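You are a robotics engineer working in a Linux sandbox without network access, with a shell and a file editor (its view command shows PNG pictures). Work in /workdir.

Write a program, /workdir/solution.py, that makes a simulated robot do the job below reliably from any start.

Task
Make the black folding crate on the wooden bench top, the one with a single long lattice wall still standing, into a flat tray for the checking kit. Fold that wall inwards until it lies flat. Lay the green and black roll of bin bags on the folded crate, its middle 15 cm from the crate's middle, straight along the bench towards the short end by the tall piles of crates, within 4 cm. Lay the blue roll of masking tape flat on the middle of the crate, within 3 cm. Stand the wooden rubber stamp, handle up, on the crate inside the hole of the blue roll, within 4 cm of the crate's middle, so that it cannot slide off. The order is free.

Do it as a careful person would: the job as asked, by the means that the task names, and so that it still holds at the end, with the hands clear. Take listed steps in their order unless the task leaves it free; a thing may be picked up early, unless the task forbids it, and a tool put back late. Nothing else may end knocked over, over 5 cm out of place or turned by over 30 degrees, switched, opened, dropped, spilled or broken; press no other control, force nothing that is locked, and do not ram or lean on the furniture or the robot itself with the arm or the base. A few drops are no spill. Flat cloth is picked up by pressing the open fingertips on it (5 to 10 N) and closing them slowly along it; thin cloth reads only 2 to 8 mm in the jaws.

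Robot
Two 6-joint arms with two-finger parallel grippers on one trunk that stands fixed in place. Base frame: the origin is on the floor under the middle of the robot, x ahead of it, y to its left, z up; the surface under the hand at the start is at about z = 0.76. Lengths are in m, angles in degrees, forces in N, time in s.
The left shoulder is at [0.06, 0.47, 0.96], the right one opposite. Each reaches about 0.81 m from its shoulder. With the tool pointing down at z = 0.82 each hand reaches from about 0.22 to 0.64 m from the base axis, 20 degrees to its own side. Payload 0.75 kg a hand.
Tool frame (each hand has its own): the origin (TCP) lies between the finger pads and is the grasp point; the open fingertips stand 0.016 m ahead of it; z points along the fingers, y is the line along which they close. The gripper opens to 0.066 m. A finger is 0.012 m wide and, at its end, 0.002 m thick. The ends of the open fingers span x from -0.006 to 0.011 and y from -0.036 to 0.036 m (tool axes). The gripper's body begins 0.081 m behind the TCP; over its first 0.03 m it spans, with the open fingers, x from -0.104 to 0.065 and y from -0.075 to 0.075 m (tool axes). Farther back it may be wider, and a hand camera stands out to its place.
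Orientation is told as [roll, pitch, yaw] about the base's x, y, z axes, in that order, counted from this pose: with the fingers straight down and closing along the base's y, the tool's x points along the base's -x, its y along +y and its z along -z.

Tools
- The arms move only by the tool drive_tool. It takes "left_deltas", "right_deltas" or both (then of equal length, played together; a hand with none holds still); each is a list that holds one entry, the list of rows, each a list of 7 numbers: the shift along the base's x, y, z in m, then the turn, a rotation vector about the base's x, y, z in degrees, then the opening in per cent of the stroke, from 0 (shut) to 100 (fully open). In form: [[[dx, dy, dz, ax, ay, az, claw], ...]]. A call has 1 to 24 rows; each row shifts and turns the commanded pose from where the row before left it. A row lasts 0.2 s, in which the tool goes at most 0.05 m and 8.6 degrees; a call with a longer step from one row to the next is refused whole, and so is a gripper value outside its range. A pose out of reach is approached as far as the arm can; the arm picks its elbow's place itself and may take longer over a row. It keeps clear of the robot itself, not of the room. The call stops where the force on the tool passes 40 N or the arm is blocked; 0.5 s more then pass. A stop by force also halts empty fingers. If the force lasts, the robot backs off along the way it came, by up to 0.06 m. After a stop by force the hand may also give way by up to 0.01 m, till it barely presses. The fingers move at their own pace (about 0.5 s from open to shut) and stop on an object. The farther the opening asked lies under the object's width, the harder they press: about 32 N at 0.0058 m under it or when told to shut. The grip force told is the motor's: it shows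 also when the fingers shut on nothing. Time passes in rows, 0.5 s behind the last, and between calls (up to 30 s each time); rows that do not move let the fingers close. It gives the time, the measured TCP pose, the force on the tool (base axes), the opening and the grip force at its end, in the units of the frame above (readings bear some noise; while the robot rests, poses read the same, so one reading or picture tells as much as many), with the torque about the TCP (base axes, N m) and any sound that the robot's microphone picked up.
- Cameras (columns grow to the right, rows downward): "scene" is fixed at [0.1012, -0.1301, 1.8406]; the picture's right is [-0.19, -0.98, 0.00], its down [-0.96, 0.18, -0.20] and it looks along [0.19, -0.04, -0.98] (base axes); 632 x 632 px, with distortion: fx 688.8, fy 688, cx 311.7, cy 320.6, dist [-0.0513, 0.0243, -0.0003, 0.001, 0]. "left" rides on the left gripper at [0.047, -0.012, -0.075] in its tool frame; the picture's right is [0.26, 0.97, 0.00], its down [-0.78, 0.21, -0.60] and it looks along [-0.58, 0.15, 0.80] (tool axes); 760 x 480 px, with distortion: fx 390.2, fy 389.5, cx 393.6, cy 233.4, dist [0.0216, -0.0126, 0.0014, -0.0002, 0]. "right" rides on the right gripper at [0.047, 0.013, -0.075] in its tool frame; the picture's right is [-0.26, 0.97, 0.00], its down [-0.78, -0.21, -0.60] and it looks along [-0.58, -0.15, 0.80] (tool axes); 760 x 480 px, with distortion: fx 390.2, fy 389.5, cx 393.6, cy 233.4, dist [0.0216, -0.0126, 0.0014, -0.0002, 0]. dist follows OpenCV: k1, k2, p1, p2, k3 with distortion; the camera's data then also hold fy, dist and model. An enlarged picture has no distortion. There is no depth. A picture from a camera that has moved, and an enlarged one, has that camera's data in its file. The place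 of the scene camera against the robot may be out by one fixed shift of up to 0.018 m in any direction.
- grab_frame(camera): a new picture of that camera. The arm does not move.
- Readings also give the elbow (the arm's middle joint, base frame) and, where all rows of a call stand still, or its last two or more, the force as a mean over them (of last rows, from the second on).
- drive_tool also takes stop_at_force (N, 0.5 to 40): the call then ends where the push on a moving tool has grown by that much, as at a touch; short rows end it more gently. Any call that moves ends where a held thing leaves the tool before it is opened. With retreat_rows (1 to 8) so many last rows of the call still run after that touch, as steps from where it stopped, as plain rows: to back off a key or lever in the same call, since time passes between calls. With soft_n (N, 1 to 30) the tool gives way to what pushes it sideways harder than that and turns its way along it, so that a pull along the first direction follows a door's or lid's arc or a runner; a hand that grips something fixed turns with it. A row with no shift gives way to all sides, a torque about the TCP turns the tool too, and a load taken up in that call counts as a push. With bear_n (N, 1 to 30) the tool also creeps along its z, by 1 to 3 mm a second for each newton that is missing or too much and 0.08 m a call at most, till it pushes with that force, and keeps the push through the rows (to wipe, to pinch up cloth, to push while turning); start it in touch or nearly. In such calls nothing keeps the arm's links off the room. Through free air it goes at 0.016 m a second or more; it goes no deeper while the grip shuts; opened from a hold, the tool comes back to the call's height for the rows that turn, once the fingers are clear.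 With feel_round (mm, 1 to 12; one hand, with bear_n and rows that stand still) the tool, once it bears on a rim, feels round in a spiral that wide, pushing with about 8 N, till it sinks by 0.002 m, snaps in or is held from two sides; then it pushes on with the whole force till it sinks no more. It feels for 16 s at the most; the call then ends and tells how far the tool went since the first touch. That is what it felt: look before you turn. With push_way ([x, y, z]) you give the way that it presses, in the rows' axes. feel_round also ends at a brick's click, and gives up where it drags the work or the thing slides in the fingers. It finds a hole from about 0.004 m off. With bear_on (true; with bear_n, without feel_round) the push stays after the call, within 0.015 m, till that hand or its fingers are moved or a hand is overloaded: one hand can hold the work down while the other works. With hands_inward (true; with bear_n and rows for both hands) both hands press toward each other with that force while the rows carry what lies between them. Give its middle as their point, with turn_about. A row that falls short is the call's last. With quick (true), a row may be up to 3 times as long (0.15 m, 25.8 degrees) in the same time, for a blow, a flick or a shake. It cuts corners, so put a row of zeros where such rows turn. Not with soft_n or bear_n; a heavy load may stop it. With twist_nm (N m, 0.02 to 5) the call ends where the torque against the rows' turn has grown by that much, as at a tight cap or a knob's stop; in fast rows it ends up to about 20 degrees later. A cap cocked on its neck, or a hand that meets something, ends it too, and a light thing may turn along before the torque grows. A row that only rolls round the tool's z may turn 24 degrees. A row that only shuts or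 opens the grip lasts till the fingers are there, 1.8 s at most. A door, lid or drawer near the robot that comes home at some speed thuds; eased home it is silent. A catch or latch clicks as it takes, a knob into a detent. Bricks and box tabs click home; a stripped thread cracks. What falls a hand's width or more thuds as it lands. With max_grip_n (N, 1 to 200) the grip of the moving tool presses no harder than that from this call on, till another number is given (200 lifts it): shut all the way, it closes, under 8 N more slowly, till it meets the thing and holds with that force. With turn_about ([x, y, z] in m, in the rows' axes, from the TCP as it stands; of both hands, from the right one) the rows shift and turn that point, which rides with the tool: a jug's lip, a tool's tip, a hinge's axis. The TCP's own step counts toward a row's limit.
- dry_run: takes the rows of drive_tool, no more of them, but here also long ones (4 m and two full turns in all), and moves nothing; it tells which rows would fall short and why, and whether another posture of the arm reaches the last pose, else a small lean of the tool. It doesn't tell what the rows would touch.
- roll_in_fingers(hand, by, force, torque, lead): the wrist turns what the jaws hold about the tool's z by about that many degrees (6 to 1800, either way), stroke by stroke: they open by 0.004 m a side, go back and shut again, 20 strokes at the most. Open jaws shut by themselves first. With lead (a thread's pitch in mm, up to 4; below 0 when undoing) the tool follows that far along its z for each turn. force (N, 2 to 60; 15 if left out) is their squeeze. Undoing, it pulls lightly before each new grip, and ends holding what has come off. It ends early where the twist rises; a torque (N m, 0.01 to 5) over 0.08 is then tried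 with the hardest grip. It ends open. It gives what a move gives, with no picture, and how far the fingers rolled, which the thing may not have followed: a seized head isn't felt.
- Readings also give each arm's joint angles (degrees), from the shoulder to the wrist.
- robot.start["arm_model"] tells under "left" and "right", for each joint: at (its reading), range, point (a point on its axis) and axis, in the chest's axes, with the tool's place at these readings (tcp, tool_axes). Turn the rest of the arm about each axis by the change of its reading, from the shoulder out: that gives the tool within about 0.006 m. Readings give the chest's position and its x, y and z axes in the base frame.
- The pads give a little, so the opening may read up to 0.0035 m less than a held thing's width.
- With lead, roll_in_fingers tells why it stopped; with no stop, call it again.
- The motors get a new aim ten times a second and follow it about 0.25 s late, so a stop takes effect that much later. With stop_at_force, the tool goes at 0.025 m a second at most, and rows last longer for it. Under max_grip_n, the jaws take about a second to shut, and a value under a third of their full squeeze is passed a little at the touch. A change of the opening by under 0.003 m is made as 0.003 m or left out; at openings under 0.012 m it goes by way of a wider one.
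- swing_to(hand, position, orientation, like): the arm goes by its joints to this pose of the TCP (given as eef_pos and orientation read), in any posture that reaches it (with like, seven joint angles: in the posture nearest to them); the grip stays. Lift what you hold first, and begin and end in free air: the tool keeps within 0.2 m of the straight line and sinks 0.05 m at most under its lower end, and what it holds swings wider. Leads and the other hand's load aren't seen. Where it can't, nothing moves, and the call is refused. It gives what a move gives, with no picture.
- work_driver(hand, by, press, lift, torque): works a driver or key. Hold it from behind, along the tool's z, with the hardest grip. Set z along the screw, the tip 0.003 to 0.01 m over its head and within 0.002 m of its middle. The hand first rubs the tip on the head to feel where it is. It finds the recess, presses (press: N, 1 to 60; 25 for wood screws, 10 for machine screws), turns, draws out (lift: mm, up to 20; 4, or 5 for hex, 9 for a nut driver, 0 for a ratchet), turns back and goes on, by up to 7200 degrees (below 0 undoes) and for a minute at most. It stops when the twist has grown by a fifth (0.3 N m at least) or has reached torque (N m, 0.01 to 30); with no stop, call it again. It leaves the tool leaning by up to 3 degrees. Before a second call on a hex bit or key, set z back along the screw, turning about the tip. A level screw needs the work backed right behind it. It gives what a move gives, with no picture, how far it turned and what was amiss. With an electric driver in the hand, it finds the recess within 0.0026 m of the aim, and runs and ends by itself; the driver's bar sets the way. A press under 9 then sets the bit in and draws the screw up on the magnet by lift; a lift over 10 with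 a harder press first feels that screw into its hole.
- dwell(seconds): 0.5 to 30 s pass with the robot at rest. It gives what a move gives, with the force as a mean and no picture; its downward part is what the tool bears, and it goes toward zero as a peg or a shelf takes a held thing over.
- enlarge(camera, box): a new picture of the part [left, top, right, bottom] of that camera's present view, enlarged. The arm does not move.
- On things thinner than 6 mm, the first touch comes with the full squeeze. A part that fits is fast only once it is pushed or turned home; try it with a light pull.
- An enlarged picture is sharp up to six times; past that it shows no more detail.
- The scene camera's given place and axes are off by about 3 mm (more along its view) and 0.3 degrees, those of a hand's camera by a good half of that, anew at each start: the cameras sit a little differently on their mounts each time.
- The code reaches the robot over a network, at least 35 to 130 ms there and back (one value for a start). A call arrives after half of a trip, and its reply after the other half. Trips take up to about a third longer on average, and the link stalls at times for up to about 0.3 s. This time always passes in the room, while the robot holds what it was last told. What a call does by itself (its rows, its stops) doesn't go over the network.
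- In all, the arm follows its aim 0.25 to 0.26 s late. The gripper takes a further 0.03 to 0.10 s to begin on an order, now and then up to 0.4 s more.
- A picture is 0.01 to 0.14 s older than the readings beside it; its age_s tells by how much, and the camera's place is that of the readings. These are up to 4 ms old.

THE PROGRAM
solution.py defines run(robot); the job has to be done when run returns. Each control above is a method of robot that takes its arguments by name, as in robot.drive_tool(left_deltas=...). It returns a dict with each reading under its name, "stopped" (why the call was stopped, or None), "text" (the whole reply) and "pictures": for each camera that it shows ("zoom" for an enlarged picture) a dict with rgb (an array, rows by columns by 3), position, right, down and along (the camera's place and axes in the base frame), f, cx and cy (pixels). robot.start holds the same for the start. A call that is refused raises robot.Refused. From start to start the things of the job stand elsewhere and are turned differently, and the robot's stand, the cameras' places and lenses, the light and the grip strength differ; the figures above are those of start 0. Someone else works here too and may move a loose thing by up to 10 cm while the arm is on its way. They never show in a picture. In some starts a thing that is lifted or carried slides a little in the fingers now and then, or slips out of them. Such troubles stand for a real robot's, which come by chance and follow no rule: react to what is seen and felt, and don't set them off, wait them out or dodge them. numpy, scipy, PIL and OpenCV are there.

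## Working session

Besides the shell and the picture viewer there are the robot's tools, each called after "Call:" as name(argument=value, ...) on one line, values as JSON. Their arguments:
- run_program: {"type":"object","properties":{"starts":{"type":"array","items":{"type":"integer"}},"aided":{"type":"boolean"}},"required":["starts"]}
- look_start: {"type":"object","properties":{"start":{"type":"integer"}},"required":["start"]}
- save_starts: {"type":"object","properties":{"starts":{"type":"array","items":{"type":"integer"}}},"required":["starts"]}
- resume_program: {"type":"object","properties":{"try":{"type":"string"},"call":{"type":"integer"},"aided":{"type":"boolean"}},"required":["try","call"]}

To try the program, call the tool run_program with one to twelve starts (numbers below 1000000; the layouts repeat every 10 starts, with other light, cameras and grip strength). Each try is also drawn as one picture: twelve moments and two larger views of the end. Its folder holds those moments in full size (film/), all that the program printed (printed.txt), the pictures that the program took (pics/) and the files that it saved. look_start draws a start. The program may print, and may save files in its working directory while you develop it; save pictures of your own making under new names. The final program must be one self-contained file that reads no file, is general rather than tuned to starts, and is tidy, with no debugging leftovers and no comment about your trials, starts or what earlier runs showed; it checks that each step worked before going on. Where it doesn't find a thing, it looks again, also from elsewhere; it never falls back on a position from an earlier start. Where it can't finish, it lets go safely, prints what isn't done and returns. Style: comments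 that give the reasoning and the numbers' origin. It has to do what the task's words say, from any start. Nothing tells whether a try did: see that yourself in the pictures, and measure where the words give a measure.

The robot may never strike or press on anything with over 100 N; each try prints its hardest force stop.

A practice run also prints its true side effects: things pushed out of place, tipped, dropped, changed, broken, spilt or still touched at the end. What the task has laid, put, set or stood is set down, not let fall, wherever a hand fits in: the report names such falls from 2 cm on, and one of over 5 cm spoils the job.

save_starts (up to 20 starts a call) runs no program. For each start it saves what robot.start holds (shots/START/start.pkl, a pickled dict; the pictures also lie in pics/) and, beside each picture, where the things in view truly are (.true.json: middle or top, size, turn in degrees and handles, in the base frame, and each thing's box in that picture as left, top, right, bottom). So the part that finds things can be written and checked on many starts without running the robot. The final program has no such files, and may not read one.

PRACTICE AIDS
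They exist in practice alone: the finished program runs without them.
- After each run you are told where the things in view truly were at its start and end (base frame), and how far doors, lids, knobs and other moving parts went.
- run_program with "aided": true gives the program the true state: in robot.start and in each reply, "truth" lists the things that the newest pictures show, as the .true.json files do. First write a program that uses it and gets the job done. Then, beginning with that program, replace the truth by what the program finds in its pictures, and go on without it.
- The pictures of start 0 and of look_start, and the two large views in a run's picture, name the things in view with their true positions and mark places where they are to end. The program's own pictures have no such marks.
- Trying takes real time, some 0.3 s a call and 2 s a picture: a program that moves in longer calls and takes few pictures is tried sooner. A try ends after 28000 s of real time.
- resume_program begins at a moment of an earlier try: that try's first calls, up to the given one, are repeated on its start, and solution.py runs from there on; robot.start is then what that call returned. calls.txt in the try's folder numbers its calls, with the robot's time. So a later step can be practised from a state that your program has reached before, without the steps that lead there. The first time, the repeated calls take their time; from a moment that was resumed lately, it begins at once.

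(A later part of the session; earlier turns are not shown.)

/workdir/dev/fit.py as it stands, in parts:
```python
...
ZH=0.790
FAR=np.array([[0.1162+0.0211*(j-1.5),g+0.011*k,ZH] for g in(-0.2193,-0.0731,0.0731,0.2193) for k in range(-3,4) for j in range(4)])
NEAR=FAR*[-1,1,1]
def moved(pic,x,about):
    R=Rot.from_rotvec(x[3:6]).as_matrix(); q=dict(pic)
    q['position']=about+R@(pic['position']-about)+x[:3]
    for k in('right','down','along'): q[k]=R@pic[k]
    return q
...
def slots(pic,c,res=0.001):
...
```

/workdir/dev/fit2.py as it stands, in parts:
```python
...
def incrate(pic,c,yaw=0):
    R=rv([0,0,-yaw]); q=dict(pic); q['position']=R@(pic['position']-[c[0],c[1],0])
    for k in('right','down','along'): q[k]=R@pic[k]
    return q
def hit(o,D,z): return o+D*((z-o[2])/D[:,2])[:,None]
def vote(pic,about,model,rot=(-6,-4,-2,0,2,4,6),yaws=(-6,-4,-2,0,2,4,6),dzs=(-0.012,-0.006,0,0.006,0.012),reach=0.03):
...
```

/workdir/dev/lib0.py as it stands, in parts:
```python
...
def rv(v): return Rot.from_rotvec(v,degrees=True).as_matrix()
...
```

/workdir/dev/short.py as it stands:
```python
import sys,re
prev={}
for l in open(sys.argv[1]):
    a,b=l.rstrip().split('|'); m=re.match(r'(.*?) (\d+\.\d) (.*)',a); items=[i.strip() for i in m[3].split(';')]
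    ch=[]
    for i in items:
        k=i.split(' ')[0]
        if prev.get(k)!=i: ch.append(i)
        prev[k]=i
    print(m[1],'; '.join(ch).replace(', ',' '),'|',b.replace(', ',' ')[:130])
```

Call:
run_program(starts=[2,3,4,5,6,7,8,9], aided=true)

```text
start 2: the program ran to its end; ended at 119 s after 157 calls; force stops 4, the hardest at 52 N; side effects: bin bag roll tipped; picture: runs/006_start2/film.png
truly, at the start (base frame, m): side flap middle [0.208, -0.182, 0.858], turned to 90.0 degrees (shut 0.0, open 90.0); roll of bin bags middle [0.514, -0.361, 0.829], turned 0.0 degrees; folding crate middle [0.393, -0.181, 0.782], turned -90.0 degrees; masking tape middle [0.497, -0.03, 0.814], turned -90.0 degrees; rubber stamp middle [0.513, -0.18, 0.841], turned -90.0 degrees; release bar middle [0.392, -0.039, 0.779], slid to -0.0 (shut 0.0, open 0.007); end flap middle [0.392, 0.022, 0.777], turned to -0.0 degrees (shut 0.0, open 90.0); end flap middle [0.395, -0.385, 0.777], turned to -0.0 degrees (shut 0.0, open 90.0); release bar middle [0.395, -0.323, 0.779], slid to -0.0 (shut 0.0, open 0.007); side flap middle [0.498, -0.18, 0.794], turned to -0.0 degrees (shut 0.0, open 90.0); red tape scrap middle [0.512, 0.172, 0.765], its own corners [[0.539, 0.2, 0.774], [0.476, 0.154, 0.76], [0.485, 0.141, 0.76], [0.546, 0.193, 0.761]], 97% lying open; labelled clamshell lid middle [0.722, -0.27, 0.923], turned to 180.6 degrees (shut 0.0, open 180.0); labelled clamshell lid middle [0.722, -0.27, 0.917], turned to 180.6 degrees (shut 0.0, open 180.0); vegetable label middle [0.719, -0.258, 0.915], turned 93.0 degrees; clamshell lid middle [0.73, 0.06, 1.026], turned to 180.0 degrees (shut 0.0, open 180.0); clamshell lid middle [0.73, 0.06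, 1.031], turned to 180.0 degrees (shut 0.0, open 180.0)
truly, at the end (base frame, m): side flap middle [0.283, -0.183, 0.794], turned to -0.0 degrees (shut 0.0, open 90.0); roll of bin bags middle [0.436, -0.361, 0.827], turned -20.0 degrees; folding crate middle [0.388, -0.183, 0.782], turned -90.0 degrees; masking tape middle [0.393, -0.19, 0.814], turned -68.0 degrees; rubber stamp middle [0.392, -0.184, 0.807], turned -90.0 degrees; marker pen middle [0.35, 0.5, 0.769], turned 0.0 degrees; spent backing paper middle [0.525, 0.329, 0.772], its own corners [[0.491, 0.437, 0.76], [0.461, 0.31, 0.801], [0.538, 0.298, 0.805], [0.569, 0.44, 0.761]], 52% lying open; end flap middle [0.389, -0.386, 0.777], turned to -0.0 degrees (shut 0.0, open 90.0); release bar middle [0.389, -0.325, 0.779], slid to -0.0 (shut 0.0, open 0.007); vegetable label middle [0.607, 0.44, 0.761], turned -89.0 degrees; backing paper middle [0.607, 0.452, 0.76], turned to 0.0 degrees (shut 0.0, open 150.0); backing paper middle [0.609, 0.355, 0.76], turned to -0.0 degrees (shut 0.0, open 150.0); vegetable label middle [0.609, 0.343, 0.761], turned -89.0 degrees; vegetable label middle [0.605, 0.537, 0.761], turned -89.0 degrees; red tape scrap middle [0.512, 0.172, 0.765], its own corners [[0.539, 0.2, 0.774], [0.476, 0.154, 0.76], [0.485, 0.141, 0.76], [0.546, 0.193, 0.761]], 97% lying open; backing paper middle [0.605, 0.549, 0.76], turned to 0.0 degrees (shut 0.0, open 150.0)
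truly, parts that move: side flap turns from 0 (shut) to 90 (open) degrees: 90 at the start, 90 to 90 on the way, 90 at the end; release bar slides from 0 (shut) to 7 (open) mm: -0 at the start, -0 to -0 on the way, -0 at the end; end flap turns from 0 (shut) to 90 (open) degrees: -0 at the start, -0 to -0 on the way, -0 at the end; end flap turns from 0 (shut) to 90 (open) degrees: -0 at the start, -0 to -0 on the way, -0 at the end; side flap turns from 0 (shut) to 90 (open) degrees: -0 at the start, -0 to -0 on the way, -0 at the end; labelled clamshell lid turns from 0 (shut) to 180 (open) degrees: 180.6 at the start, 180.6 to 180.6 on the way, 180.6 at the end; labelled clamshell lid turns from 0 (shut) to 180 (open) degrees: 180.6 at the start, 180.6 to 180.6 on the way, 180.6 at the end; clamshell lid turns from 0 (shut) to 180 (open) degrees: 180 at the start, 180 to 180 on the way, 180 at the end

start 3: the program ran to its end; ended at 126 s after 157 calls; force stops 0; side effects: none; picture: runs/006_start3/film.png
truly, at the start (base frame, m): side flap middle [0.255, -0.152, 0.858], turned to 90.0 degrees (shut 0.0, open 90.0); roll of bin bags middle [0.56, -0.333, 0.829], turned 0.0 degrees; folding crate middle [0.44, -0.152, 0.782], turned -90.0 degrees; masking tape middle [0.545, -0.002, 0.814], turned -90.0 degrees; rubber stamp middle [0.56, -0.152, 0.841], turned -90.0 degrees; end flap middle [0.44, 0.052, 0.777], turned to -0.0 degrees (shut 0.0, open 90.0); release bar middle [0.44, -0.01, 0.779], slid to -0.0 (shut 0.0, open 0.007); side flap middle [0.545, -0.152, 0.794], turned to -0.0 degrees (shut 0.0, open 90.0); red tape scrap middle [0.562, 0.172, 0.764], its own corners [[0.59, 0.2, 0.775], [0.526, 0.154, 0.76], [0.535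, 0.141, 0.76], [0.596, 0.193, 0.762]], 95% lying open; end flap middle [0.44, -0.355, 0.777], turned to -0.0 degrees (shut 0.0, open 90.0); release bar middle [0.44, -0.294, 0.779], slid to -0.0 (shut 0.0, open 0.007); clamshell lid middle [0.78, 0.061, 1.026], turned to 180.0 degrees (shut 0.0, open 180.0); clamshell lid middle [0.78, 0.061, 1.031], turned to 180.0 degrees (shut 0.0, open 180.0); clamshell lid middle [0.78, 0.061, 1.02], turned to 180.0 degrees (shut 0.0, open 180.0); clamshell lid middle [0.78, 0.061, 1.037], turned to 180.0 degrees (shut 0.0, open 180.0); clamshell lid middle [0.78, 0.061, 1.043], turned to 180.0 degrees (shut 0.0, open 180.0)
truly, at the end (base frame, m): side flap middle [0.335, -0.152, 0.794], turned to -0.0 degrees (shut 0.0, open 90.0); roll of bin bags middle [0.441, -0.299, 0.829], turned 0.0 degrees; folding crate middle [0.44, -0.152, 0.782], turned -90.0 degrees; masking tape middle [0.509, -0.042, 0.814], turned -88.0 degrees; rubber stamp middle [0.441, -0.151, 0.807], turned -90.0 degrees; marker pen middle [0.4, 0.5, 0.769], turned 0.0 degrees; spent backing paper middle [0.575, 0.329, 0.772], its own corners [[0.541, 0.437, 0.76], [0.511, 0.31, 0.801], [0.588, 0.298, 0.805], [0.619, 0.44, 0.761]], 52% lying open; end flap middle [0.44, -0.356, 0.777], turned to -0.0 degrees (shut 0.0, open 90.0)
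truly, parts that move: side flap turns from 0 (shut) to 90 (open) degrees: 90 at the start, -0 to 90 on the way, -0 at the end; end flap turns from 0 (shut) to 90 (open) degrees: -0 at the start, -0 to -0 on the way, -0 at the end; release bar slides from 0 (shut) to 7 (open) mm: -0 at the start, -0 to -0 on the way, -0 at the end; side flap turns from 0 (shut) to 90 (open) degrees: -0 at the start, -0 to -0 on the way, -0 at the end; end flap turns from 0 (shut) to 90 (open) degrees: -0 at the start, -0 to -0 on the way, -0 at the end; clamshell lid turns from 0 (shut) to 180 (open) degrees: 180 at the start, 180 to 180 on the way, 180 at the end; clamshell lid turns from 0 (shut) to 180 (open) degrees: 180 at the start, 180 to 180 on the way, 180 at the end; clamshell lid turns from 0 (shut) to 180 (open) degrees: 180 at the start, 180 to 180 on the way, 180 at the end

start 4: the program ran to its end; ended at 121 s after 157 calls; force stops 0; side effects: none; picture: runs/006_start4/film.png
truly, at the start (base frame, m): side flap middle [0.255, -0.139, 0.858], turned to 90.0 degrees (shut 0.0, open 90.0); roll of bin bags middle [0.56, -0.32, 0.829], turned 0.0 degrees; folding crate middle [0.44, -0.139, 0.782], turned -90.0 degrees; masking tape middle [0.545, 0.011, 0.815], turned -90.0 degrees; rubber stamp middle [0.56, -0.139, 0.841], turned -90.0 degrees; end flap middle [0.44, 0.064, 0.777], turned to -0.0 degrees (shut 0.0, open 90.0); release bar middle [0.44, 0.003, 0.78], slid to -0.0 (shut 0.0, open 0.007); red tape scrap middle [0.561, 0.171, 0.766], its own corners [[0.587, 0.199, 0.781], [0.526, 0.154, 0.76], [0.535, 0.141, 0.76], [0.594, 0.194, 0.767]], 90% lying open; side flap middle [0.545, -0.139, 0.794], turned to -0.0 degrees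 (shut 0.0, open 90.0); end flap middle [0.44, -0.343, 0.777], turned to -0.0 degrees (shut 0.0, open 90.0); release bar middle [0.44, -0.281, 0.78], slid to -0.0 (shut 0.0, open 0.007); spent backing paper middle [0.575, 0.329, 0.772], its own corners [[0.541, 0.437, 0.76], [0.511, 0.31, 0.801], [0.588, 0.298, 0.805], [0.619, 0.44, 0.761]], 52% lying open
truly, at the end (base frame, m): side flap middle [0.335, -0.138, 0.794], turned to -0.0 degrees (shut 0.0, open 90.0); roll of bin bags middle [0.438, -0.287, 0.829], turned 1.0 degrees; folding crate middle [0.44, -0.138, 0.782], turned -90.0 degrees; masking tape middle [0.434, -0.138, 0.815], turned -86.0 degrees; rubber stamp middle [0.439, -0.14, 0.807], turned -90.0 degrees; marker pen middle [0.4, 0.5, 0.769], turned 0.0 degrees; spent backing paper middle [0.575, 0.329, 0.772], its own corners [[0.541, 0.437, 0.76], [0.511, 0.31, 0.801], [0.588, 0.298, 0.805], [0.619, 0.44, 0.761]], 52% lying open; end flap middle [0.44, -0.341, 0.777], turned to -0.0 degrees (shut 0.0, open 90.0)
truly, parts that move: side flap turns from 0 (shut) to 90 (open) degrees: 90 at the start, 90 to 90 on the way, 90 at the end; end flap turns from 0 (shut) to 90 (open) degrees: -0 at the start, -0 to -0 on the way, -0 at the end; release bar slides from 0 (shut) to 7 (open) mm: -0 at the start, -0 to -0 on the way, -0 at the end; side flap turns from 0 (shut) to 90 (open) degrees: -0 at the start, -0 to -0 on the way, -0 at the end; end flap turns from 0 (shut) to 90 (open) degrees: -0 at the start, -0 to -0 on the way, -0 at the end; side flap turns from 0 (shut) to 90 (open) degrees: 90 at the start, -0 to 90 on the way, -0 at the end; end flap turns from 0 (shut) to 90 (open) degrees: -0 at the start, -0 to -0 on the way, -0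 at the end; labelled clamshell lid turns from 0 (shut) to 180 (open) degrees: 180.6 at the start, 180.6 to 180.6 on the way, 180.6 at the end

start 5: the program ran to its end; ended at 121 s after 157 calls; force stops 0; side effects: none; picture: runs/006_start5/film.png
truly, at the start (base frame, m): side flap middle [0.2, -0.1, 0.858], turned to 90.0 degrees (shut 0.0, open 90.0); roll of bin bags middle [0.505, -0.281, 0.829], turned 0.0 degrees; folding crate middle [0.385, -0.1, 0.782], turned -90.0 degrees; masking tape middle [0.49, 0.05, 0.814], turned -90.0 degrees; rubber stamp middle [0.505, -0.1, 0.841], turned -90.0 degrees; release bar middle [0.385, 0.042, 0.779], slid to -0.0 (shut 0.0, open 0.007); end flap middle [0.385, 0.104, 0.777], turned to -0.0 degrees (shut 0.0, open 90.0); side flap middle [0.49, -0.1, 0.794], turned to -0.0 degrees (shut 0.0, open 90.0); end flap middle [0.385, -0.303, 0.777], turned to -0.0 degrees (shut 0.0, open 90.0); release bar middle [0.385, -0.242, 0.779], slid to -0.0 (shut 0.0, open 0.007); red tape scrap middle [0.512, 0.221, 0.764], its own corners [[0.54, 0.249, 0.775], [0.476, 0.204, 0.76], [0.485, 0.191, 0.76], [0.546, 0.242, 0.762]], 96% lying open; clamshell lid middle [0.73, 0.111, 1.026], turned to 180.0 degrees (shut 0.0, open 180.0); clamshell lid middle [0.73, 0.111, 1.031], turned to 180.0 degrees (shut 0.0, open 180.0); clamshell lid middle [0.73, 0.111, 1.02], turned to 180.0 degrees (shut 0.0, open 180.0); clamshell lid middle [0.73, 0.111, 1.037], turned to 180.0 degrees (shut 0.0, open 180.0); clamshell lid middle [0.73, 0.111, 1.049], turned to 180.0 degrees (shut 0.0, open 180.0)
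truly, at the end (base frame, m): side flap middle [0.281, -0.099, 0.794], turned to -0.0 degrees (shut 0.0, open 90.0); roll of bin bags middle [0.385, -0.246, 0.829], turned 2.0 degrees; folding crate middle [0.386, -0.099, 0.782], turned -90.0 degrees; masking tape middle [0.378, -0.091, 0.814], turned -85.0 degrees; rubber stamp middle [0.385, -0.096, 0.807], turned -88.0 degrees; spent backing paper middle [0.525, 0.379, 0.772], its own corners [[0.491, 0.487, 0.76], [0.461, 0.36, 0.801], [0.538, 0.348, 0.805], [0.569, 0.49, 0.761]], 52% lying open; red tape scrap middle [0.513, 0.221, 0.764], its own corners [[0.542, 0.248, 0.775], [0.476, 0.205, 0.76], [0.485, 0.192, 0.76], [0.548, 0.241, 0.762]], 92% lying open; vegetable label middle [0.609, 0.393, 0.761], turned -89.0 degrees; vegetable label middle [0.607, 0.49, 0.761], turned -89.0 degrees; backing paper middle [0.607, 0.502, 0.76], turned to 0.0 degrees (shut 0.0, open 150.0); backing paper middle [0.61, 0.334, 0.76], turned to -0.0 degrees (shut 0.0, open 150.0); end flap middle [0.386, -0.303, 0.777], turned to -0.0 degrees (shut 0.0, open 90.0); end flap middle [0.386, 0.104, 0.777], turned to -0.0 degrees (shut 0.0, open 90.0)
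truly, parts that move: side flap turns from 0 (shut) to 90 (open) degrees: 90 at the start, 90 to 90 on the way, 90 at the end; release bar slides from 0 (shut) to 7 (open) mm: -0 at the start, -0 to -0 on the way, -0 at the end; end flap turns from 0 (shut) to 90 (open) degrees: -0 at the start, -0 to -0 on the way, -0 at the end; side flap turns from 0 (shut) to 90 (open) degrees: -0 at the start, -0 to -0 on the way, -0 at the end; end flap turns from 0 (shut) to 90 (open) degrees: -0 at the start, -0 to -0 on the way, -0 at the end; clamshell lid turns from 0 (shut) to 180 (open) degrees: 180 at the start, 180 to 180 on the way, 180 at the end; clamshell lid turns from 0 (shut) to 180 (open) degrees: 180 at the start, 180 to 180 on the way, 180 at the end; clamshell lid turns from 0 (shut) to 180 (open) degrees: 180 at the start, 180 to 180 on the way, 180 at the end

start 6: the program ran to its end; ended at 121 s after 157 calls; force stops 0; side effects: none; picture: runs/006_start6/film.png
truly, at the start (base frame, m): side flap middle [0.212, -0.17, 0.858], turned to 90.0 degrees (shut 0.0, open 90.0); roll of bin bags middle [0.52, -0.346, 0.829], turned 1.0 degrees; folding crate middle [0.397, -0.167, 0.782], turned -89.0 degrees; masking tape middle [0.499, -0.016, 0.814], turned -89.0 degrees; rubber stamp middle [0.517, -0.166, 0.841], turned -89.0 degrees; end flap middle [0.4, -0.371, 0.777], turned to -0.0 degrees (shut 0.0, open 90.0); release bar middle [0.399, -0.309, 0.779], slid to -0.0 (shut 0.0, open 0.007); marker pen middle [0.35, 0.55, 0.769], turned 0.0 degrees; spent backing paper middle [0.525, 0.379, 0.772], its own corners [[0.491, 0.487, 0.76], [0.461, 0.36, 0.801], [0.538, 0.348, 0.805], [0.569, 0.49, 0.761]], 52% lying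 open; side flap middle [0.502, -0.166, 0.794], turned to -0.0 degrees (shut 0.0, open 90.0); vegetable label middle [0.607, 0.49, 0.761], turned -89.0 degrees; backing paper middle [0.607, 0.502, 0.76], turned to 0.0 degrees (shut 0.0, open 150.0); backing paper middle [0.609, 0.405, 0.76], turned to -0.0 degrees (shut 0.0, open 150.0); vegetable label middle [0.609, 0.393, 0.761], turned -89.0 degrees; vegetable label middle [0.605, 0.587, 0.761], turned -89.0 degrees; backing paper middle [0.605, 0.599, 0.76], turned to 0.0 degrees (shut 0.0, open 150.0)
truly, at the end (base frame, m): side flap middle [0.288, -0.17, 0.794], turned to -0.0 degrees (shut 0.0, open 90.0); roll of bin bags middle [0.396, -0.314, 0.829], turned 0.0 degrees; folding crate middle [0.393, -0.169, 0.782], turned -89.0 degrees; masking tape middle [0.39, -0.163, 0.814], turned -86.0 degrees; rubber stamp middle [0.394, -0.166, 0.807], turned -88.0 degrees; marker pen middle [0.35, 0.55, 0.769], turned 0.0 degrees; spent backing paper middle [0.525, 0.379, 0.772], its own corners [[0.491, 0.487, 0.76], [0.461, 0.36, 0.801], [0.538, 0.348, 0.805], [0.569, 0.49, 0.761]], 52% lying open; end flap middle [0.395, -0.373, 0.777], turned to -0.0 degrees (shut 0.0, open 90.0); red tape scrap middle [0.512, 0.222, 0.765], its own corners [[0.539, 0.25, 0.774], [0.476, 0.204, 0.76], [0.485, 0.191, 0.76], [0.546, 0.243, 0.761]], 97% lying open; backing paper middle [0.609, 0.405, 0.76], turned to -0.0 degrees (shut 0.0, open 150.0); vegetable label middle [0.609, 0.393, 0.761], turned -89.0 degrees; vegetable label middle [0.607, 0.49, 0.761], turned -89.0 degrees; release bar middle [0.394, -0.311, 0.779], slid to -0.0 (shut 0.0, open 0.007); backing paper middle [0.607, 0.502, 0.76], turned to 0.0 degrees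 (shut 0.0, open 150.0); backing paper middle [0.61, 0.334, 0.76], turned to -0.0 degrees (shut 0.0, open 150.0)
truly, parts that move: side flap turns from 0 (shut) to 90 (open) degrees: 90 at the start, 90 to 90 on the way, 90 at the end; end flap turns from 0 (shut) to 90 (open) degrees: -0 at the start, -0 to -0 on the way, -0 at the end; release bar slides from 0 (shut) to 7 (open) mm: -0 at the start, -0 to -0 on the way, -0 at the end; side flap turns from 0 (shut) to 90 (open) degrees: -0 at the start, -0 to -0 on the way, -0 at the end; backing paper turns from 0 (shut) to 150 (open) degrees: 0 at the start, 0 to 0 on the way, 0 at the end; backing paper turns from 0 (shut) to 150 (open) degrees: -0 at the start, -0 to -0 on the way, -0 at the end; backing paper turns from 0 (shut) to 150 (open) degrees: 0 at the start, 0 to 0 on the way, 0 at the end; labelled clamshell lid turns from 0 (shut) to 180 (open) degrees: 180.6 at the start, 180.6 to 180.6 on the way, 180.6 at the end

start 7: the program ran to its end; ended at 129 s after 157 calls; force stops 0; side effects: none; picture: runs/006_start7/film.png
truly, at the start (base frame, m): side flap middle [0.241, -0.127, 0.858], turned to 90.0 degrees (shut 0.0, open 90.0); roll of bin bags middle [0.546, -0.308, 0.829], turned 0.0 degrees; folding crate middle [0.426, -0.127, 0.782], turned -90.0 degrees; masking tape middle [0.531, 0.023, 0.814], turned -90.0 degrees; rubber stamp middle [0.546, -0.127, 0.841], turned -90.0 degrees; release bar middle [0.426, 0.015, 0.779], slid to -0.0 (shut 0.0, open 0.007); end flap middle [0.426, 0.076, 0.777], turned to -0.0 degrees (shut 0.0, open 90.0); side flap middle [0.531, -0.127, 0.794], turned to -0.0 degrees (shut 0.0, open 90.0); end flap middle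 [0.426, -0.331, 0.777], turned to -0.0 degrees (shut 0.0, open 90.0); release bar middle [0.426, -0.269, 0.779], slid to -0.0 (shut 0.0, open 0.007); red tape scrap middle [0.562, 0.222, 0.765], its own corners [[0.589, 0.25, 0.774], [0.526, 0.204, 0.76], [0.535, 0.191, 0.76], [0.596, 0.243, 0.761]], 97% lying open
truly, at the end (base frame, m): side flap middle [0.322, -0.126, 0.794], turned to -0.0 degrees (shut 0.0, open 90.0); roll of bin bags middle [0.428, -0.284, 0.829], turned -2.0 degrees; folding crate middle [0.427, -0.126, 0.782], turned -90.0 degrees; masking tape middle [0.423, -0.138, 0.814], turned -92.0 degrees; rubber stamp middle [0.426, -0.133, 0.807], turned -86.0 degrees; marker pen middle [0.4, 0.55, 0.769], turned 0.0 degrees; spent backing paper middle [0.575, 0.379, 0.772], its own corners [[0.541, 0.487, 0.76], [0.511, 0.36, 0.801], [0.588, 0.348, 0.805], [0.619, 0.49, 0.761]], 52% lying open; end flap middle [0.426, -0.329, 0.777], turned to -0.0 degrees (shut 0.0, open 90.0); red tape scrap middle [0.562, 0.222, 0.765], its own corners [[0.589, 0.25, 0.774], [0.526, 0.204, 0.76], [0.535, 0.191, 0.76], [0.596, 0.243, 0.761]], 97% lying open
truly, parts that move: side flap turns from 0 (shut) to 90 (open) degrees: 90 at the start, 89.9 to 90 on the way, 89.9 at the end; release bar slides from 0 (shut) to 7 (open) mm: -0 at the start, -0 to -0 on the way, -0 at the end; end flap turns from 0 (shut) to 90 (open) degrees: -0 at the start, -0 to -0 on the way, -0 at the end; side flap turns from 0 (shut) to 90 (open) degrees: -0 at the start, -0 to -0 on the way, -0 at the end; end flap turns from 0 (shut) to 90 (open) degrees: -0 at the start, -0 to -0 on the way, -0 at the end; end flap turns from 0 (shut) to 90 (open) degrees: -0 at the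 start, -0 to -0 on the way, -0 at the end; side flap turns from 0 (shut) to 90 (open) degrees: 90 at the start, -0 to 90 on the way, -0 at the end; labelled clamshell lid turns from 0 (shut) to 180 (open) degrees: 180.6 at the start, 180.6 to 180.6 on the way, 180.6 at the end

start 8: the program ran to its end; ended at 128 s after 159 calls; force stops 0; side effects: none; picture: runs/006_start8/film.png
truly, at the start (base frame, m): side flap middle [0.244, -0.148, 0.858], turned to 90.0 degrees (shut 0.0, open 90.0); roll of bin bags middle [0.549, -0.329, 0.829], turned 0.0 degrees; folding crate middle [0.429, -0.148, 0.782], turned -90.0 degrees; masking tape middle [0.534, 0.002, 0.814], turned -90.0 degrees; rubber stamp middle [0.549, -0.148, 0.841], turned -90.0 degrees; release bar middle [0.429, -0.006, 0.779], slid to -0.0 (shut 0.0, open 0.007); end flap middle [0.429, 0.055, 0.777], turned to -0.0 degrees (shut 0.0, open 90.0); end flap middle [0.429, -0.352, 0.777], turned to -0.0 degrees (shut 0.0, open 90.0); release bar middle [0.429, -0.29, 0.779], slid to -0.0 (shut 0.0, open 0.007); side flap middle [0.534, -0.148, 0.794], turned to -0.0 degrees (shut 0.0, open 90.0); red tape scrap middle [0.562, 0.222, 0.765], its own corners [[0.589, 0.25, 0.774], [0.526, 0.204, 0.76], [0.535, 0.191, 0.76], [0.596, 0.243, 0.761]], 97% lying open
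truly, at the end (base frame, m): side flap middle [0.325, -0.146, 0.794], turned to -0.0 degrees (shut 0.0, open 90.0); roll of bin bags middle [0.428, -0.292, 0.829], turned 5.0 degrees; folding crate middle [0.43, -0.147, 0.782], turned -90.0 degrees; masking tape middle [0.426, -0.135, 0.814], turned -82.0 degrees; rubber stamp middle [0.427, -0.145, 0.807], turned -89.0 degrees; spent backing paper middle [0.575, 0.379, 0.772], its own corners [[0.541, 0.487, 0.76], [0.511, 0.36, 0.801], [0.588, 0.348, 0.805], [0.619, 0.49, 0.761]], 52% lying open; end flap middle [0.43, -0.35, 0.777], turned to -0.0 degrees (shut 0.0, open 90.0); red tape scrap middle [0.562, 0.222, 0.765], its own corners [[0.589, 0.25, 0.774], [0.526, 0.204, 0.76], [0.535, 0.191, 0.76], [0.596, 0.243, 0.761]], 97% lying open
truly, parts that move: side flap turns from 0 (shut) to 90 (open) degrees: 90 at the start, 90 to 90 on the way, 90 at the end; release bar slides from 0 (shut) to 7 (open) mm: -0 at the start, -0 to -0 on the way, -0 at the end; end flap turns from 0 (shut) to 90 (open) degrees: -0 at the start, -0 to -0 on the way, -0 at the end; end flap turns from 0 (shut) to 90 (open) degrees: -0 at the start, -0 to -0 on the way, -0 at the end; side flap turns from 0 (shut) to 90 (open) degrees: -0 at the start, -0 to -0 on the way, -0 at the end; end flap turns from 0 (shut) to 90 (open) degrees: -0 at the start, -0 to -0 on the way, -0 at the end; side flap turns from 0 (shut) to 90 (open) degrees: 90 at the start, -0 to 90 on the way, -0 at the end; labelled clamshell lid turns from 0 (shut) to 180 (open) degrees: 180.6 at the start, 180.6 to 180.6 on the way, 180.6 at the end
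MOVED masking tape [0.50176598 0.03623402 0.823     ] [ 0.51576598 -0.01776598  0.823     ]

start 9: the program ran to its end; ended at 118 s after 157 calls; force stops 0; side effects: none; picture: runs/006_start9/film.png
truly, at the start (base frame, m): side flap middle [0.254, -0.153, 0.858], turned to 90.0 degrees (shut 0.0, open 90.0); roll of bin bags middle [0.559, -0.334, 0.829], turned 0.0 degrees; folding crate middle [0.439, -0.153, 0.782], turned -90.0 degrees; masking tape middle [0.544, -0.003, 0.814], turned -90.0 degrees; rubber stamp middle [0.559, -0.153, 0.841], turned -90.0 degrees; release bar middle [0.439, -0.011, 0.779], slid to -0.0 (shut 0.0, open 0.007); end flap middle [0.439, 0.051, 0.777], turned to -0.0 degrees (shut 0.0, open 90.0); side flap middle [0.544, -0.153, 0.794], turned to -0.0 degrees (shut 0.0, open 90.0); release bar middle [0.439, -0.295, 0.779], slid to -0.0 (shut 0.0, open 0.007); end flap middle [0.439, -0.356, 0.777], turned to -0.0 degrees (shut 0.0, open 90.0); red tape scrap middle [0.562, 0.172, 0.764], its own corners [[0.59, 0.2, 0.775], [0.526, 0.154, 0.76], [0.535, 0.141, 0.76], [0.596, 0.193, 0.762]], 95% lying open
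truly, at the end (base frame, m): side flap middle [0.335, -0.152, 0.794], turned to -0.0 degrees (shut 0.0, open 90.0); roll of bin bags middle [0.44, -0.306, 0.829], turned 1.0 degrees; folding crate middle [0.44, -0.152, 0.782], turned -90.0 degrees; masking tape middle [0.437, -0.154, 0.814], turned -90.0 degrees; rubber stamp middle [0.44, -0.157, 0.807], turned -89.0 degrees; marker pen middle [0.4, 0.5, 0.769], turned 0.0 degrees; spent backing paper middle [0.575, 0.329, 0.772], its own corners [[0.541, 0.437, 0.76], [0.511, 0.31, 0.801], [0.588, 0.298, 0.805], [0.619, 0.44, 0.761]], 52% lying open; end flap middle [0.44, -0.356, 0.777], turned to -0.0 degrees (shut 0.0, open 90.0)
truly, parts that move: side flap turns from 0 (shut) to 90 (open) degrees: 90 at the start, 89.6 to 90 on the way, 89.6 at the end; release bar slides from 0 (shut) to 7 (open) mm: -0 at the start, -0 to -0 on the way, -0 at the end; end flap turns from 0 (shut) to 90 (open) degrees: -0 at the start, -0 to -0 on the way, -0 at the end; side flap turns from 0 (shut) to 90 (open) degrees: -0 at the start, -0 to -0 on the way, -0 at the end; end flap turns from 0 (shut) to 90 (open) degrees: -0 at the start, -0 to -0 on the way, -0 at the end; side flap turns from 0 (shut) to 90 (open) degrees: 90 at the start, -0 to 90 on the way, -0 at the end; end flap turns from 0 (shut) to 90 (open) degrees: -0 at the start, -0 to -0 on the way, -0 at the end; labelled clamshell lid turns from 0 (shut) to 180 (open) degrees: 180.6 at the start, 180.6 to 180.6 on the way, 180.6 at the end
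```

```bash
cd /workdir
echo S2; python3 dev/short.py runs/006_start2/log.txt | sed -n '1,3p;11,12p;33,50p' | cut -c1-190; echo S3;  python3 dev/short.py runs/006_start3/log.txt | sed -n '26,30p' | cut -c1-170; echo S8; python3 dev/short.py runs/006_start8/log.txt | sed -n '24,26p' | cut -c1-170; grep -l thud runs/006*/log.txt
```

```text
S2
at wall flap 90.0; bags [0.514 -0.361 0.829] 0/2; crate [0.393 -0.181 0.782] -90/0; tape [0.497 -0.03 0.814] -90/0; stamp [0.513 -0.18 0.841] -90/0 |  [0.2081 -0.2324 0.895] [-0.3 0.1 89.8] 
grip flap 89.9; bags [0.508 -0.362 0.829] 0/2; crate [0.387 -0.182 0.782] -90/0; tape [0.492 -0.032 0.814] -90/0; stamp [0.508 -0.181 0.841] -90/0 |  [0.2099 -0.2336 0.8941] [-0.5 0.4 90.3] 
bear flap 87.7; crate [0.388 -0.182 0.782] -90/0; tape [0.492 -0.031 0.814] -90/0 |  [0.2138 -0.2334 0.8911] [3.2 -0.4 92.0] F [5.5 5.4 2.9] 0.0163 30.2 stopped in row 13 (right hand): the f
fork 0 flap -0.0 |  [0.3347 -0.2317 0.8112] [32.7 0.0 90.2] F [-9.5 -5.7 3.4] 0.0658 0.0  ['heard: thud']
off  |  [0.3468 -0.2302 0.812] [32.6 -0.1 90.1] F [-15.6 -9.2 3.2] 0.0658 0.1
clear tape [0.393 -0.19 0.814] -68/0; stamp [0.392 -0.184 0.807] -90/0 |  [0.3383 -0.1681 0.8936] [-0.1 -30.8 45.2] F [0.0 -2.3 -10.7] 0.0274 0.0
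before roll of bin bags  |  [0.3383 -0.1681 0.8936] [-0.1 -30.8 45.2] F [0.0 -2.3 -10.7] 0.0274 0.0
hover  |  [0.497 -0.3636 0.9006] [0.1 -9.9 -0.1] F [3.8 2.4 7.0] 0.066 0.1
at  |  [0.5089 -0.3636 0.8296] [-0.2 -9.9 -0.2] F [4.5 2.1 4.5] 0.066 0.0
grip bags [0.509 -0.367 0.829] -3/5 |  [0.5084 -0.3642 0.8279] [-0.3 -10.0 0.0] F [6.0 1.7 5.1] 0.048 29.7
lift bags [0.51 -0.368 0.844] -3/6 |  [0.5084 -0.3652 0.8423] [0.2 -9.7 0.0] F [-0.2 0.6 -11.2] 0.0478 28.7
over bags [0.437 -0.336 0.834] -10/16 |  [0.4087 -0.3329 0.868] [1.4 -14.0 -0.7] F [9.0 -3.0 34.1] 0.0 23.7
near bags [0.437 -0.334 0.833] -10/13 |  [0.4085 -0.3312 0.8679] [1.6 -14.5 -0.8] F [-2.3 0.1 2.9] 0.0 23.2 stopped in row 3 (right hand): the force on the tool passed it
touch bags [0.438 -0.336 0.832] -16/9 |  [0.4108 -0.3294 0.8692] [2.2 -15.7 -0.7] F [0.5 -0.9 1.6] 0.0 22.8 stopped in row 10 (right hand): the force on the tool passed i
open bags [0.436 -0.361 0.827] -20/51 |  [0.4103 -0.3288 0.8699] [2.3 -15.6 -0.6] F [-6.2 -2.3 0.6] 0.066 0.0
clear bags [0.436 -0.361 0.827] -20/53 |  [0.4027 -0.3301 0.9568] [1.5 -14.2 -0.5] F [-0.7 0.6 -10.7] 0.066 0.1
end  |  [0.2537 -0.5752 1.0894] [1.5 -1.5 -0.3] F [-3.8 3.0 -9.8] 0.066 0.0
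S3
at  |  [0.5122 0.0311 0.8223] [-0.1 -33.1 45.1] F [-17.0 -19.6 3.4] 0.0429 0.2
grip tape [0.54 0.001 0.815] -92/0 |  [0.5131 0.0314 0.8227] [0.1 -33.1 45.0] F [-17.0 -18.7 3.5] 0.0167 32.1
lift tape [0.54 0.0 0.822] -92/1 |  [0.5135 0.0306 0.8294] [0.0 -32.4 44.8] F [21.3 24.5 -6.4] 0.0167 32.4
over tape [0.509 -0.042 0.814] -88/0 |  [0.4084 -0.1183 0.89] [0.3 -33.9 44.5] F [5.6 7.2 1.0] 0.0 24.0
near  |  [0.4094 -0.1187 0.8378] [0.2 -34.5 44.9] F [2.4 1.4 6.1] 0.0 24.5
S8
before masking tape  |  [0.4198 -0.1573 0.9017] [-0.4 -13.0 34.7] F [1.0 0.2 -7.7] 0.0559 0.1
hover tape [0.549 -0.051 0.814] -90/0 |  [0.4765 0.0127 0.8836] [0.1 -33.8 45.0] F [3.0 4.0 4.1] 0.0429 0.2
at  |  [0.5173 -0.0185 0.8241] [0.0 -33.4 44.8] F [-14.3 -13.7 2.8] 0.0429 0.1
runs/006_start2/log.txt
runs/006_start3/log.txt
runs/006_start4/log.txt
runs/006_start5/log.txt
runs/006_start6/log.txt
runs/006_start7/log.txt
runs/006_start8/log.txt
runs/006_start9/log.txt
```

```bash
cd /workdir; cat > dev/t.py <<'EOF'
from fit2 import *
for s in range(2,10):
    out=[]
    for n in ['cal0','cal1','tamp_far','tamp_at','tamp_over','tape_far','tape_over','bags_far','bags_over']:
        d=pickle.load(open(f'runs/006_start{s}/{n}.pkl','rb'))
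        t=[t for t in d['truth'] if t['name']=='folding crate'][0]; c=t['centre'][:2]
        pic=incrate(d['pic'],c); about=np.array(d['st']['right_eef_pos'])-[*c,0]
        b=vote(pic,about,FAR if 'cal' in n else np.r_[FAR,NEAR],reach=0.02); x=b[0][2]
        out.append('%s n%d (%s|%s)'%(n,b[0][1],' '.join('%.0f'%v for v in x[:3]*1000),' '.join('%.1f'%v for v in np.degrees(x[3:]))))
    print(s,' '.join(out))
EOF
python3 dev/t.py
```

```text
2 cal0 n35 (-9 2 1|4.7 1.5 -2.9) cal1 n13 (-13 10 3|2.6 2.8 -3.7) tamp_far n22 (-3 -2 3|5.0 1.2 -2.9) tamp_at n22 (-18 -5 6|3.8 3.5 -4.8) tamp_over n23 (-3 -5 3|4.2 1.3 -4.2) tape_far n10 (-20 -7 4|4.0 2.7 -3.8) tape_over n6 (-10 -0 -17|9.2 1.2 8.5) bags_far n13 (-8 21 2|5.2 -1.4 -2.4) bags_over n20 (-4 -2 2|4.5 0.6 -5.6)
3 cal0 n30 (-0 -1 -6|-1.7 -2.5 -1.4) cal1 n18 (5 4 -1|-1.3 -1.4 -1.6) tamp_far n19 (1 3 2|-2.1 -0.8 -1.6) tamp_at n18 (1 2 -2|-1.0 -1.3 -0.9) tamp_over n25 (2 2 -5|-1.1 -1.8 -0.4) tape_far n10 (-1 -1 1|0.2 -0.5 -0.6) tape_over n22 (-1 5 -2|-0.3 -0.5 0.2) bags_far n9 (-19 0 14|5.0 0.5 1.1) bags_over n10 (1 -0 0|-1.0 -0.5 0.1)
4 cal0 n35 (-2 -1 -2|-0.0 -1.4 1.2) cal1 n19 (-2 11 2|-0.8 -0.8 -0.2) tamp_far n21 (0 -1 1|0.0 -1.5 1.3) tamp_at n22 (1 -2 1|0.4 -1.4 1.2) tamp_over n24 (-1 -1 -0|0.1 -1.5 1.4) tape_far n9 (-19 -8 7|0.9 0.5 1.8) tape_over n8 (-14 5 14|-1.8 3.0 0.3) bags_far n10 (-41 25 4|1.7 -0.5 1.7) bags_over n12 (-22 -1 0|-0.2 -1.2 1.5)
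5 cal0 n30 (2 1 -6|-1.4 -3.6 0.2) cal1 n20 (4 7 0|-0.9 -2.5 -0.0) tamp_far n18 (3 3 0|-1.3 -1.9 -0.1) tamp_at n19 (2 5 -1|-1.1 -1.6 0.8) tamp_over n27 (0 6 -0|-1.1 -2.2 1.3) tape_far n10 (-1 1 8|-0.8 -0.9 1.5) tape_over n8 (-0 23 2|1.9 -0.9 3.0) bags_far n9 (-9 5 5|0.4 0.6 0.5) bags_over n9 (-8 4 14|-1.8 0.2 0.9)
6 cal0 n32 (-1 2 2|0.7 -1.1 -1.9) cal1 n17 (-2 12 6|0.5 -0.3 -2.7) tamp_far n21 (1 -1 4|0.7 -0.7 -1.6) tamp_at n19 (0 -0 2|0.8 -0.9 -1.6) tamp_over n25 (-2 -0 2|1.5 -1.4 -1.1) tape_far n12 (-19 -34 21|1.5 2.2 1.0) tape_over n8 (-17 -22 -19|6.3 -5.3 5.3) bags_far n10 (-17 23 7|3.2 0.8 -0.9) bags_over n10 (-22 6 -1|-0.5 -1.6 -3.0)
7 cal0 n33 (0 -2 -4|-0.4 0.9 -1.3) cal1 n10 (30 -30 -3|0.1 0.2 -1.5) tamp_far n22 (-2 -1 -2|-0.0 1.3 -1.4) tamp_at n20 (2 -1 -2|0.1 2.1 -1.1) tamp_over n20 (1 -2 -6|-0.5 0.7 -1.5) tape_far n13 (2 -24 -7|0.4 1.8 -1.4) tape_over n9 (-21 5 -15|-0.0 -1.7 -4.0) bags_far n14 (-29 4 -5|2.2 -1.6 -0.3) bags_over n14 (2 -1 -2|-0.6 1.7 -1.7)
8 cal0 n34 (2 1 -4|-2.1 -3.3 4.4) cal1 n28 (2 14 -2|-2.4 -3.3 3.7) tamp_far n18 (4 3 1|-3.2 -2.6 4.4) tamp_at n17 (2 4 -4|-1.9 -2.8 5.3) tamp_over n27 (1 6 -1|-2.1 -2.7 5.7) tape_far n11 (2 -3 1|-0.1 -3.0 5.5) tape_over n8 (-5 10 -14|-0.8 6.7 7.3) bags_far n5 (-19 0 7|-2.4 4.2 4.6) bags_over n8 (-11 -9 14|-2.9 0.4 5.9)
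9 cal0 n31 (1 -6 -2|-2.8 -0.1 1.2) cal1 n17 (20 3 3|-3.9 -0.2 -0.3) tamp_far n24 (-3 -4 -1|-2.6 -0.1 0.5) tamp_at n20 (1 -3 -2|-2.2 0.9 1.4) tamp_over n26 (2 -4 -1|-2.9 0.7 1.4) tape_far n13 (4 -6 -8|-1.7 0.5 1.0) tape_over n8 (-1 -4 -6|-2.2 0.2 1.8) bags_far n11 (-28 9 -2|0.7 -0.9 2.6) bags_over n10 (2 0 0|-3.3 1.5 1.1)
```

```bash
cd /workdir
grep thud runs/006*/log.txt | cut -c1-75
cat > dev/kin.py <<'EOF'
from fit2 import *
def fk(m,q):
    R=np.eye(3); t=np.zeros(3); ax=[];pt=[]
    for a,p,d in zip(m['axis'],m['point'],np.array(q)-m['at']):
        a=np.array(a); p=np.array(p)+[0,0,0.96]
        ax.append(R@a); pt.append(R@p+t)
        Q=rv(a*d); t=R@(p-Q@p)+t; R=R@Q
    return R@(np.array(m['tcp'])+[0,0,0.96])+t,np.array(ax),np.array(pt)
def jac(m,q):
    p,ax,pt=fk(m,q); J=np.r_[np.cross(ax,p-pt).T,ax.T]; return J[:,[0,1,3,4,5,6]]
def refine(pic,about,model,x0,sig):
    P,s,_,_=slots(moved(pic,x0,about),[0,0]); q=moved(pic,x0,about); R0_=Rot.from_rotvec(x0[3:]).as_matrix()
    D=(P-q['position'])@R0_; D=D[s>0.15]; tree=cKDTree(model[:,:2])
    def pts(x):
        R=Rot.from_rotvec(x[3:]).as_matrix(); return hit(about+R@(pic['position']-about)+x[:3],D@R.T,ZH)[:,:2]
    best=None
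    for dx,dy in itertools.product((-0.006,-0.003,0,0.003,0.006),(-0.004,0,0.004)):
        x=x0+[dx,dy,0,0,0,0]
        for it in range(3):
            d,k=tree.query(pts(x)); m=d<0.0035
            r=least_squares(lambda x:np.r_[((pts(x)[m]-model[k[m],:2])/[0.001,0.0006]).ravel(),(x-x0)/sig],x,loss='soft_l1'); x=r.x
        d,k=tree.query(pts(x)); sc=np.sum(np.exp(-(d/0.002)**2))-0.5*np.sum(((x-x0)/sig)**2)
        if best is None or sc>best[0]: best=(sc,(d<0.002).sum(),x,r.jac.T@r.jac-np.diag(1/sig**2))
    return best
if __name__=='__main__':
  for s in (2,3,5,8,9):
    m=pickle.load(open(f'shots/{s}/start.pkl','rb'))['arm_model']['right']; rows=[]
    for n in ['cal0','cal1','wall','forked','tamp_far','tamp_hover','tamp_at','tamp_over','tamp_left','tape_far','tape_hover','tape_left','bags_hover','bags_over','bags_left']:
        d=pickle.load(open(f'runs/006_start{s}/{n}.pkl','rb'))
        t=[t for t in d['truth'] if t['name']=='folding crate'][0]; c=t['centre'][:2]
        pic=incrate(d['pic'],c); about=np.array(d['st']['right_eef_pos'])-[*c,0]
        model=FAR if n in('cal0','cal1','wall') else np.r_[FAR,NEAR]
        if n=='cal0': x0=vote(pic,about,model,reach=0.02)[0][2]
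        b=refine(pic,about,model,x0,np.r_[[0.005]*3,[0.03]*3]); rows.append((n,b[1],b[2],b[3],jac(m,d['st']['right_joint angles'])))
    rows=[r for r in rows if r[1]>=14]
    A=sum(r[4].T@np.diag([1e6/4]*3+[1e4]*3)@r[4] for r in rows); g=sum(r[4].T@np.diag([1e6/4]*3+[1e4]*3)@r[2] for r in rows)
    dq=np.linalg.solve(A,g); print(s,'dq',np.round(np.degrees(dq),1))
    f=lambda x:'(%s|%s)'%(' '.join('%.0f'%v for v in x[:3]*1000),' '.join('%.1f'%v for v in np.degrees(x[3:])))
    if s in(2,8): 
        for r in rows: print('   ',r[0],r[1],f(r[2]),'res',f(r[2]-r[4]@dq))
    X=np.array([r[2] for r in rows]); print('  sd const',f(X.std(0)),'sd joint',f(np.sqrt(np.mean([(r[2]-r[4]@dq)**2 for r in rows],0))))
EOF
python3 dev/kin.py
```

```text
runs/006_start2/log.txt:fork 0 32.2 flap -0.0; bags [0.509, -0.363, 0.829] 
runs/006_start3/log.txt:fork 0 35.1 flap -0.0; bags [0.56, -0.333, 0.829] 0
runs/006_start4/log.txt:fork 0 34.6 flap -0.0; bags [0.559, -0.319, 0.829] 
runs/006_start5/log.txt:fork 0 35.0 flap 0.2; bags [0.506, -0.28, 0.829] 0/
runs/006_start6/log.txt:fork 0 33.4 flap -0.0; bags [0.515, -0.349, 0.829] 
runs/006_start7/log.txt:off 38.1 flap -0.0; bags [0.546, -0.307, 0.829] 0/2
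runs/006_start8/log.txt:fork 0 36.2 flap 0.0; bags [0.55, -0.328, 0.829] 0/
runs/006_start9/log.txt:off 36.5 flap -0.0; bags [0.56, -0.333, 0.829] 0/2;
2 dq [-0.9 -1.9  2.4  4.4 -2.   1.2]
    cal0 32 (-10 1 1|4.9 1.2 -2.9) res (0 -3 1|0.5 -0.4 0.1)
    forked 48 (-19 3 5|3.5 0.9 -5.5) res (-15 -4 -1|0.8 0.6 -0.3)
    tamp_far 22 (-3 -2 4|4.9 1.2 -3.0) res (4 -5 -1|0.1 0.1 -0.2)
    tamp_hover 22 (-2 -3 5|4.5 0.9 -3.6) res (4 -5 -1|-0.1 -0.2 -0.1)
    tamp_at 19 (-20 -6 4|4.9 1.7 -4.0) res (-16 -7 -2|0.5 0.7 0.1)
    tamp_over 19 (-5 5 4|4.5 1.1 -3.6) res (1 6 -0|0.4 -0.5 0.8)
    tamp_left 36 (-3 -2 3|4.2 1.8 -4.6) res (5 -2 1|-0.0 0.2 -0.4)
    tape_left 26 (-6 3 11|3.9 2.7 -4.5) res (-2 9 8|-0.1 0.7 0.2)
    bags_hover 18 (-4 6 2|5.8 -1.1 -3.4) res (2 2 -2|1.3 -0.6 0.5)
    bags_over 15 (-4 8 3|4.2 0.6 -5.0) res (4 7 1|-0.0 0.6 -0.3)
    bags_left 41 (-5 0 1|4.8 0.3 -3.8) res (4 -3 2|0.1 -0.0 -0.2)
  sd const (6 4 3|0.6 0.9 0.8) sd joint (7 5 3|0.5 0.5 0.4)
3 dq [ 0.9 -0.   0.7 -2.5 -1.3  2.6]
  sd const (1 3 2|0.7 0.5 0.7) sd joint (2 4 2|0.3 0.5 0.2)
5 dq [ 1.2  0.1  0.3 -2.9 -1.3  1.4]
  sd const (2 3 2|0.5 0.7 0.6) sd joint (1 3 2|0.3 0.8 0.2)
8 dq [ 1.3 -0.2  1.  -3.4 -2.  -2.7]
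    cal0 34 (-1 2 -6|-2.3 -4.0 4.5) res (-4 2 -2|-0.4 -0.9 -0.0)
    cal1 24 (1 1 -3|-2.2 -3.5 3.7) res (-4 2 1|-1.2 -0.0 -1.0)
    forked 38 (-1 -1 -8|-0.7 -2.1 5.4) res (-0 3 1|-0.1 0.5 0.5)
    tamp_far 17 (3 3 -2|-2.9 -3.0 4.6) res (1 0 1|-0.0 0.2 0.5)
    tamp_hover 19 (-0 5 -1|-3.1 -3.7 4.4) res (-1 2 2|-0.3 -0.5 -0.1)
    tamp_at 17 (1 4 -3|-2.2 -3.1 5.0) res (1 1 -0|0.5 0.1 0.1)
    tamp_over 27 (1 6 -4|-2.6 -3.4 5.7) res (2 3 -1|-0.5 -0.1 0.0)
    tamp_left 50 (1 6 -3|-2.4 -3.3 5.1) res (1 4 -0|-0.4 -0.1 -0.3)
    tape_hover 24 (-2 -2 -2|-2.0 -4.4 4.9) res (2 -8 -1|0.3 -0.1 0.1)
    tape_left 52 (-3 -3 -1|-2.1 -3.8 5.7) res (1 -7 -0|-0.1 0.0 0.0)
    bags_hover 16 (0 2 -2|-3.1 -3.2 5.4) res (-1 -0 0|0.0 -1.2 0.1)
    bags_left 40 (2 1 -3|-2.6 -2.6 5.8) res (0 1 -1|-0.1 -0.3 0.1)
  sd const (2 3 2|0.6 0.6 0.6) sd joint (2 4 1|0.5 0.5 0.4)
9 dq [ 0.2  0.8 -1.3 -2.   2.5 -0.3]
  sd const (2 4 1|0.4 0.8 0.4) sd joint (2 4 1|0.3 0.7 0.2)/workdir/dev/fit.py:20: RuntimeWarning: overflow encountered in cast
  uv=project(pic,P).astype(np.float32).reshape(*X.shape,2)
```

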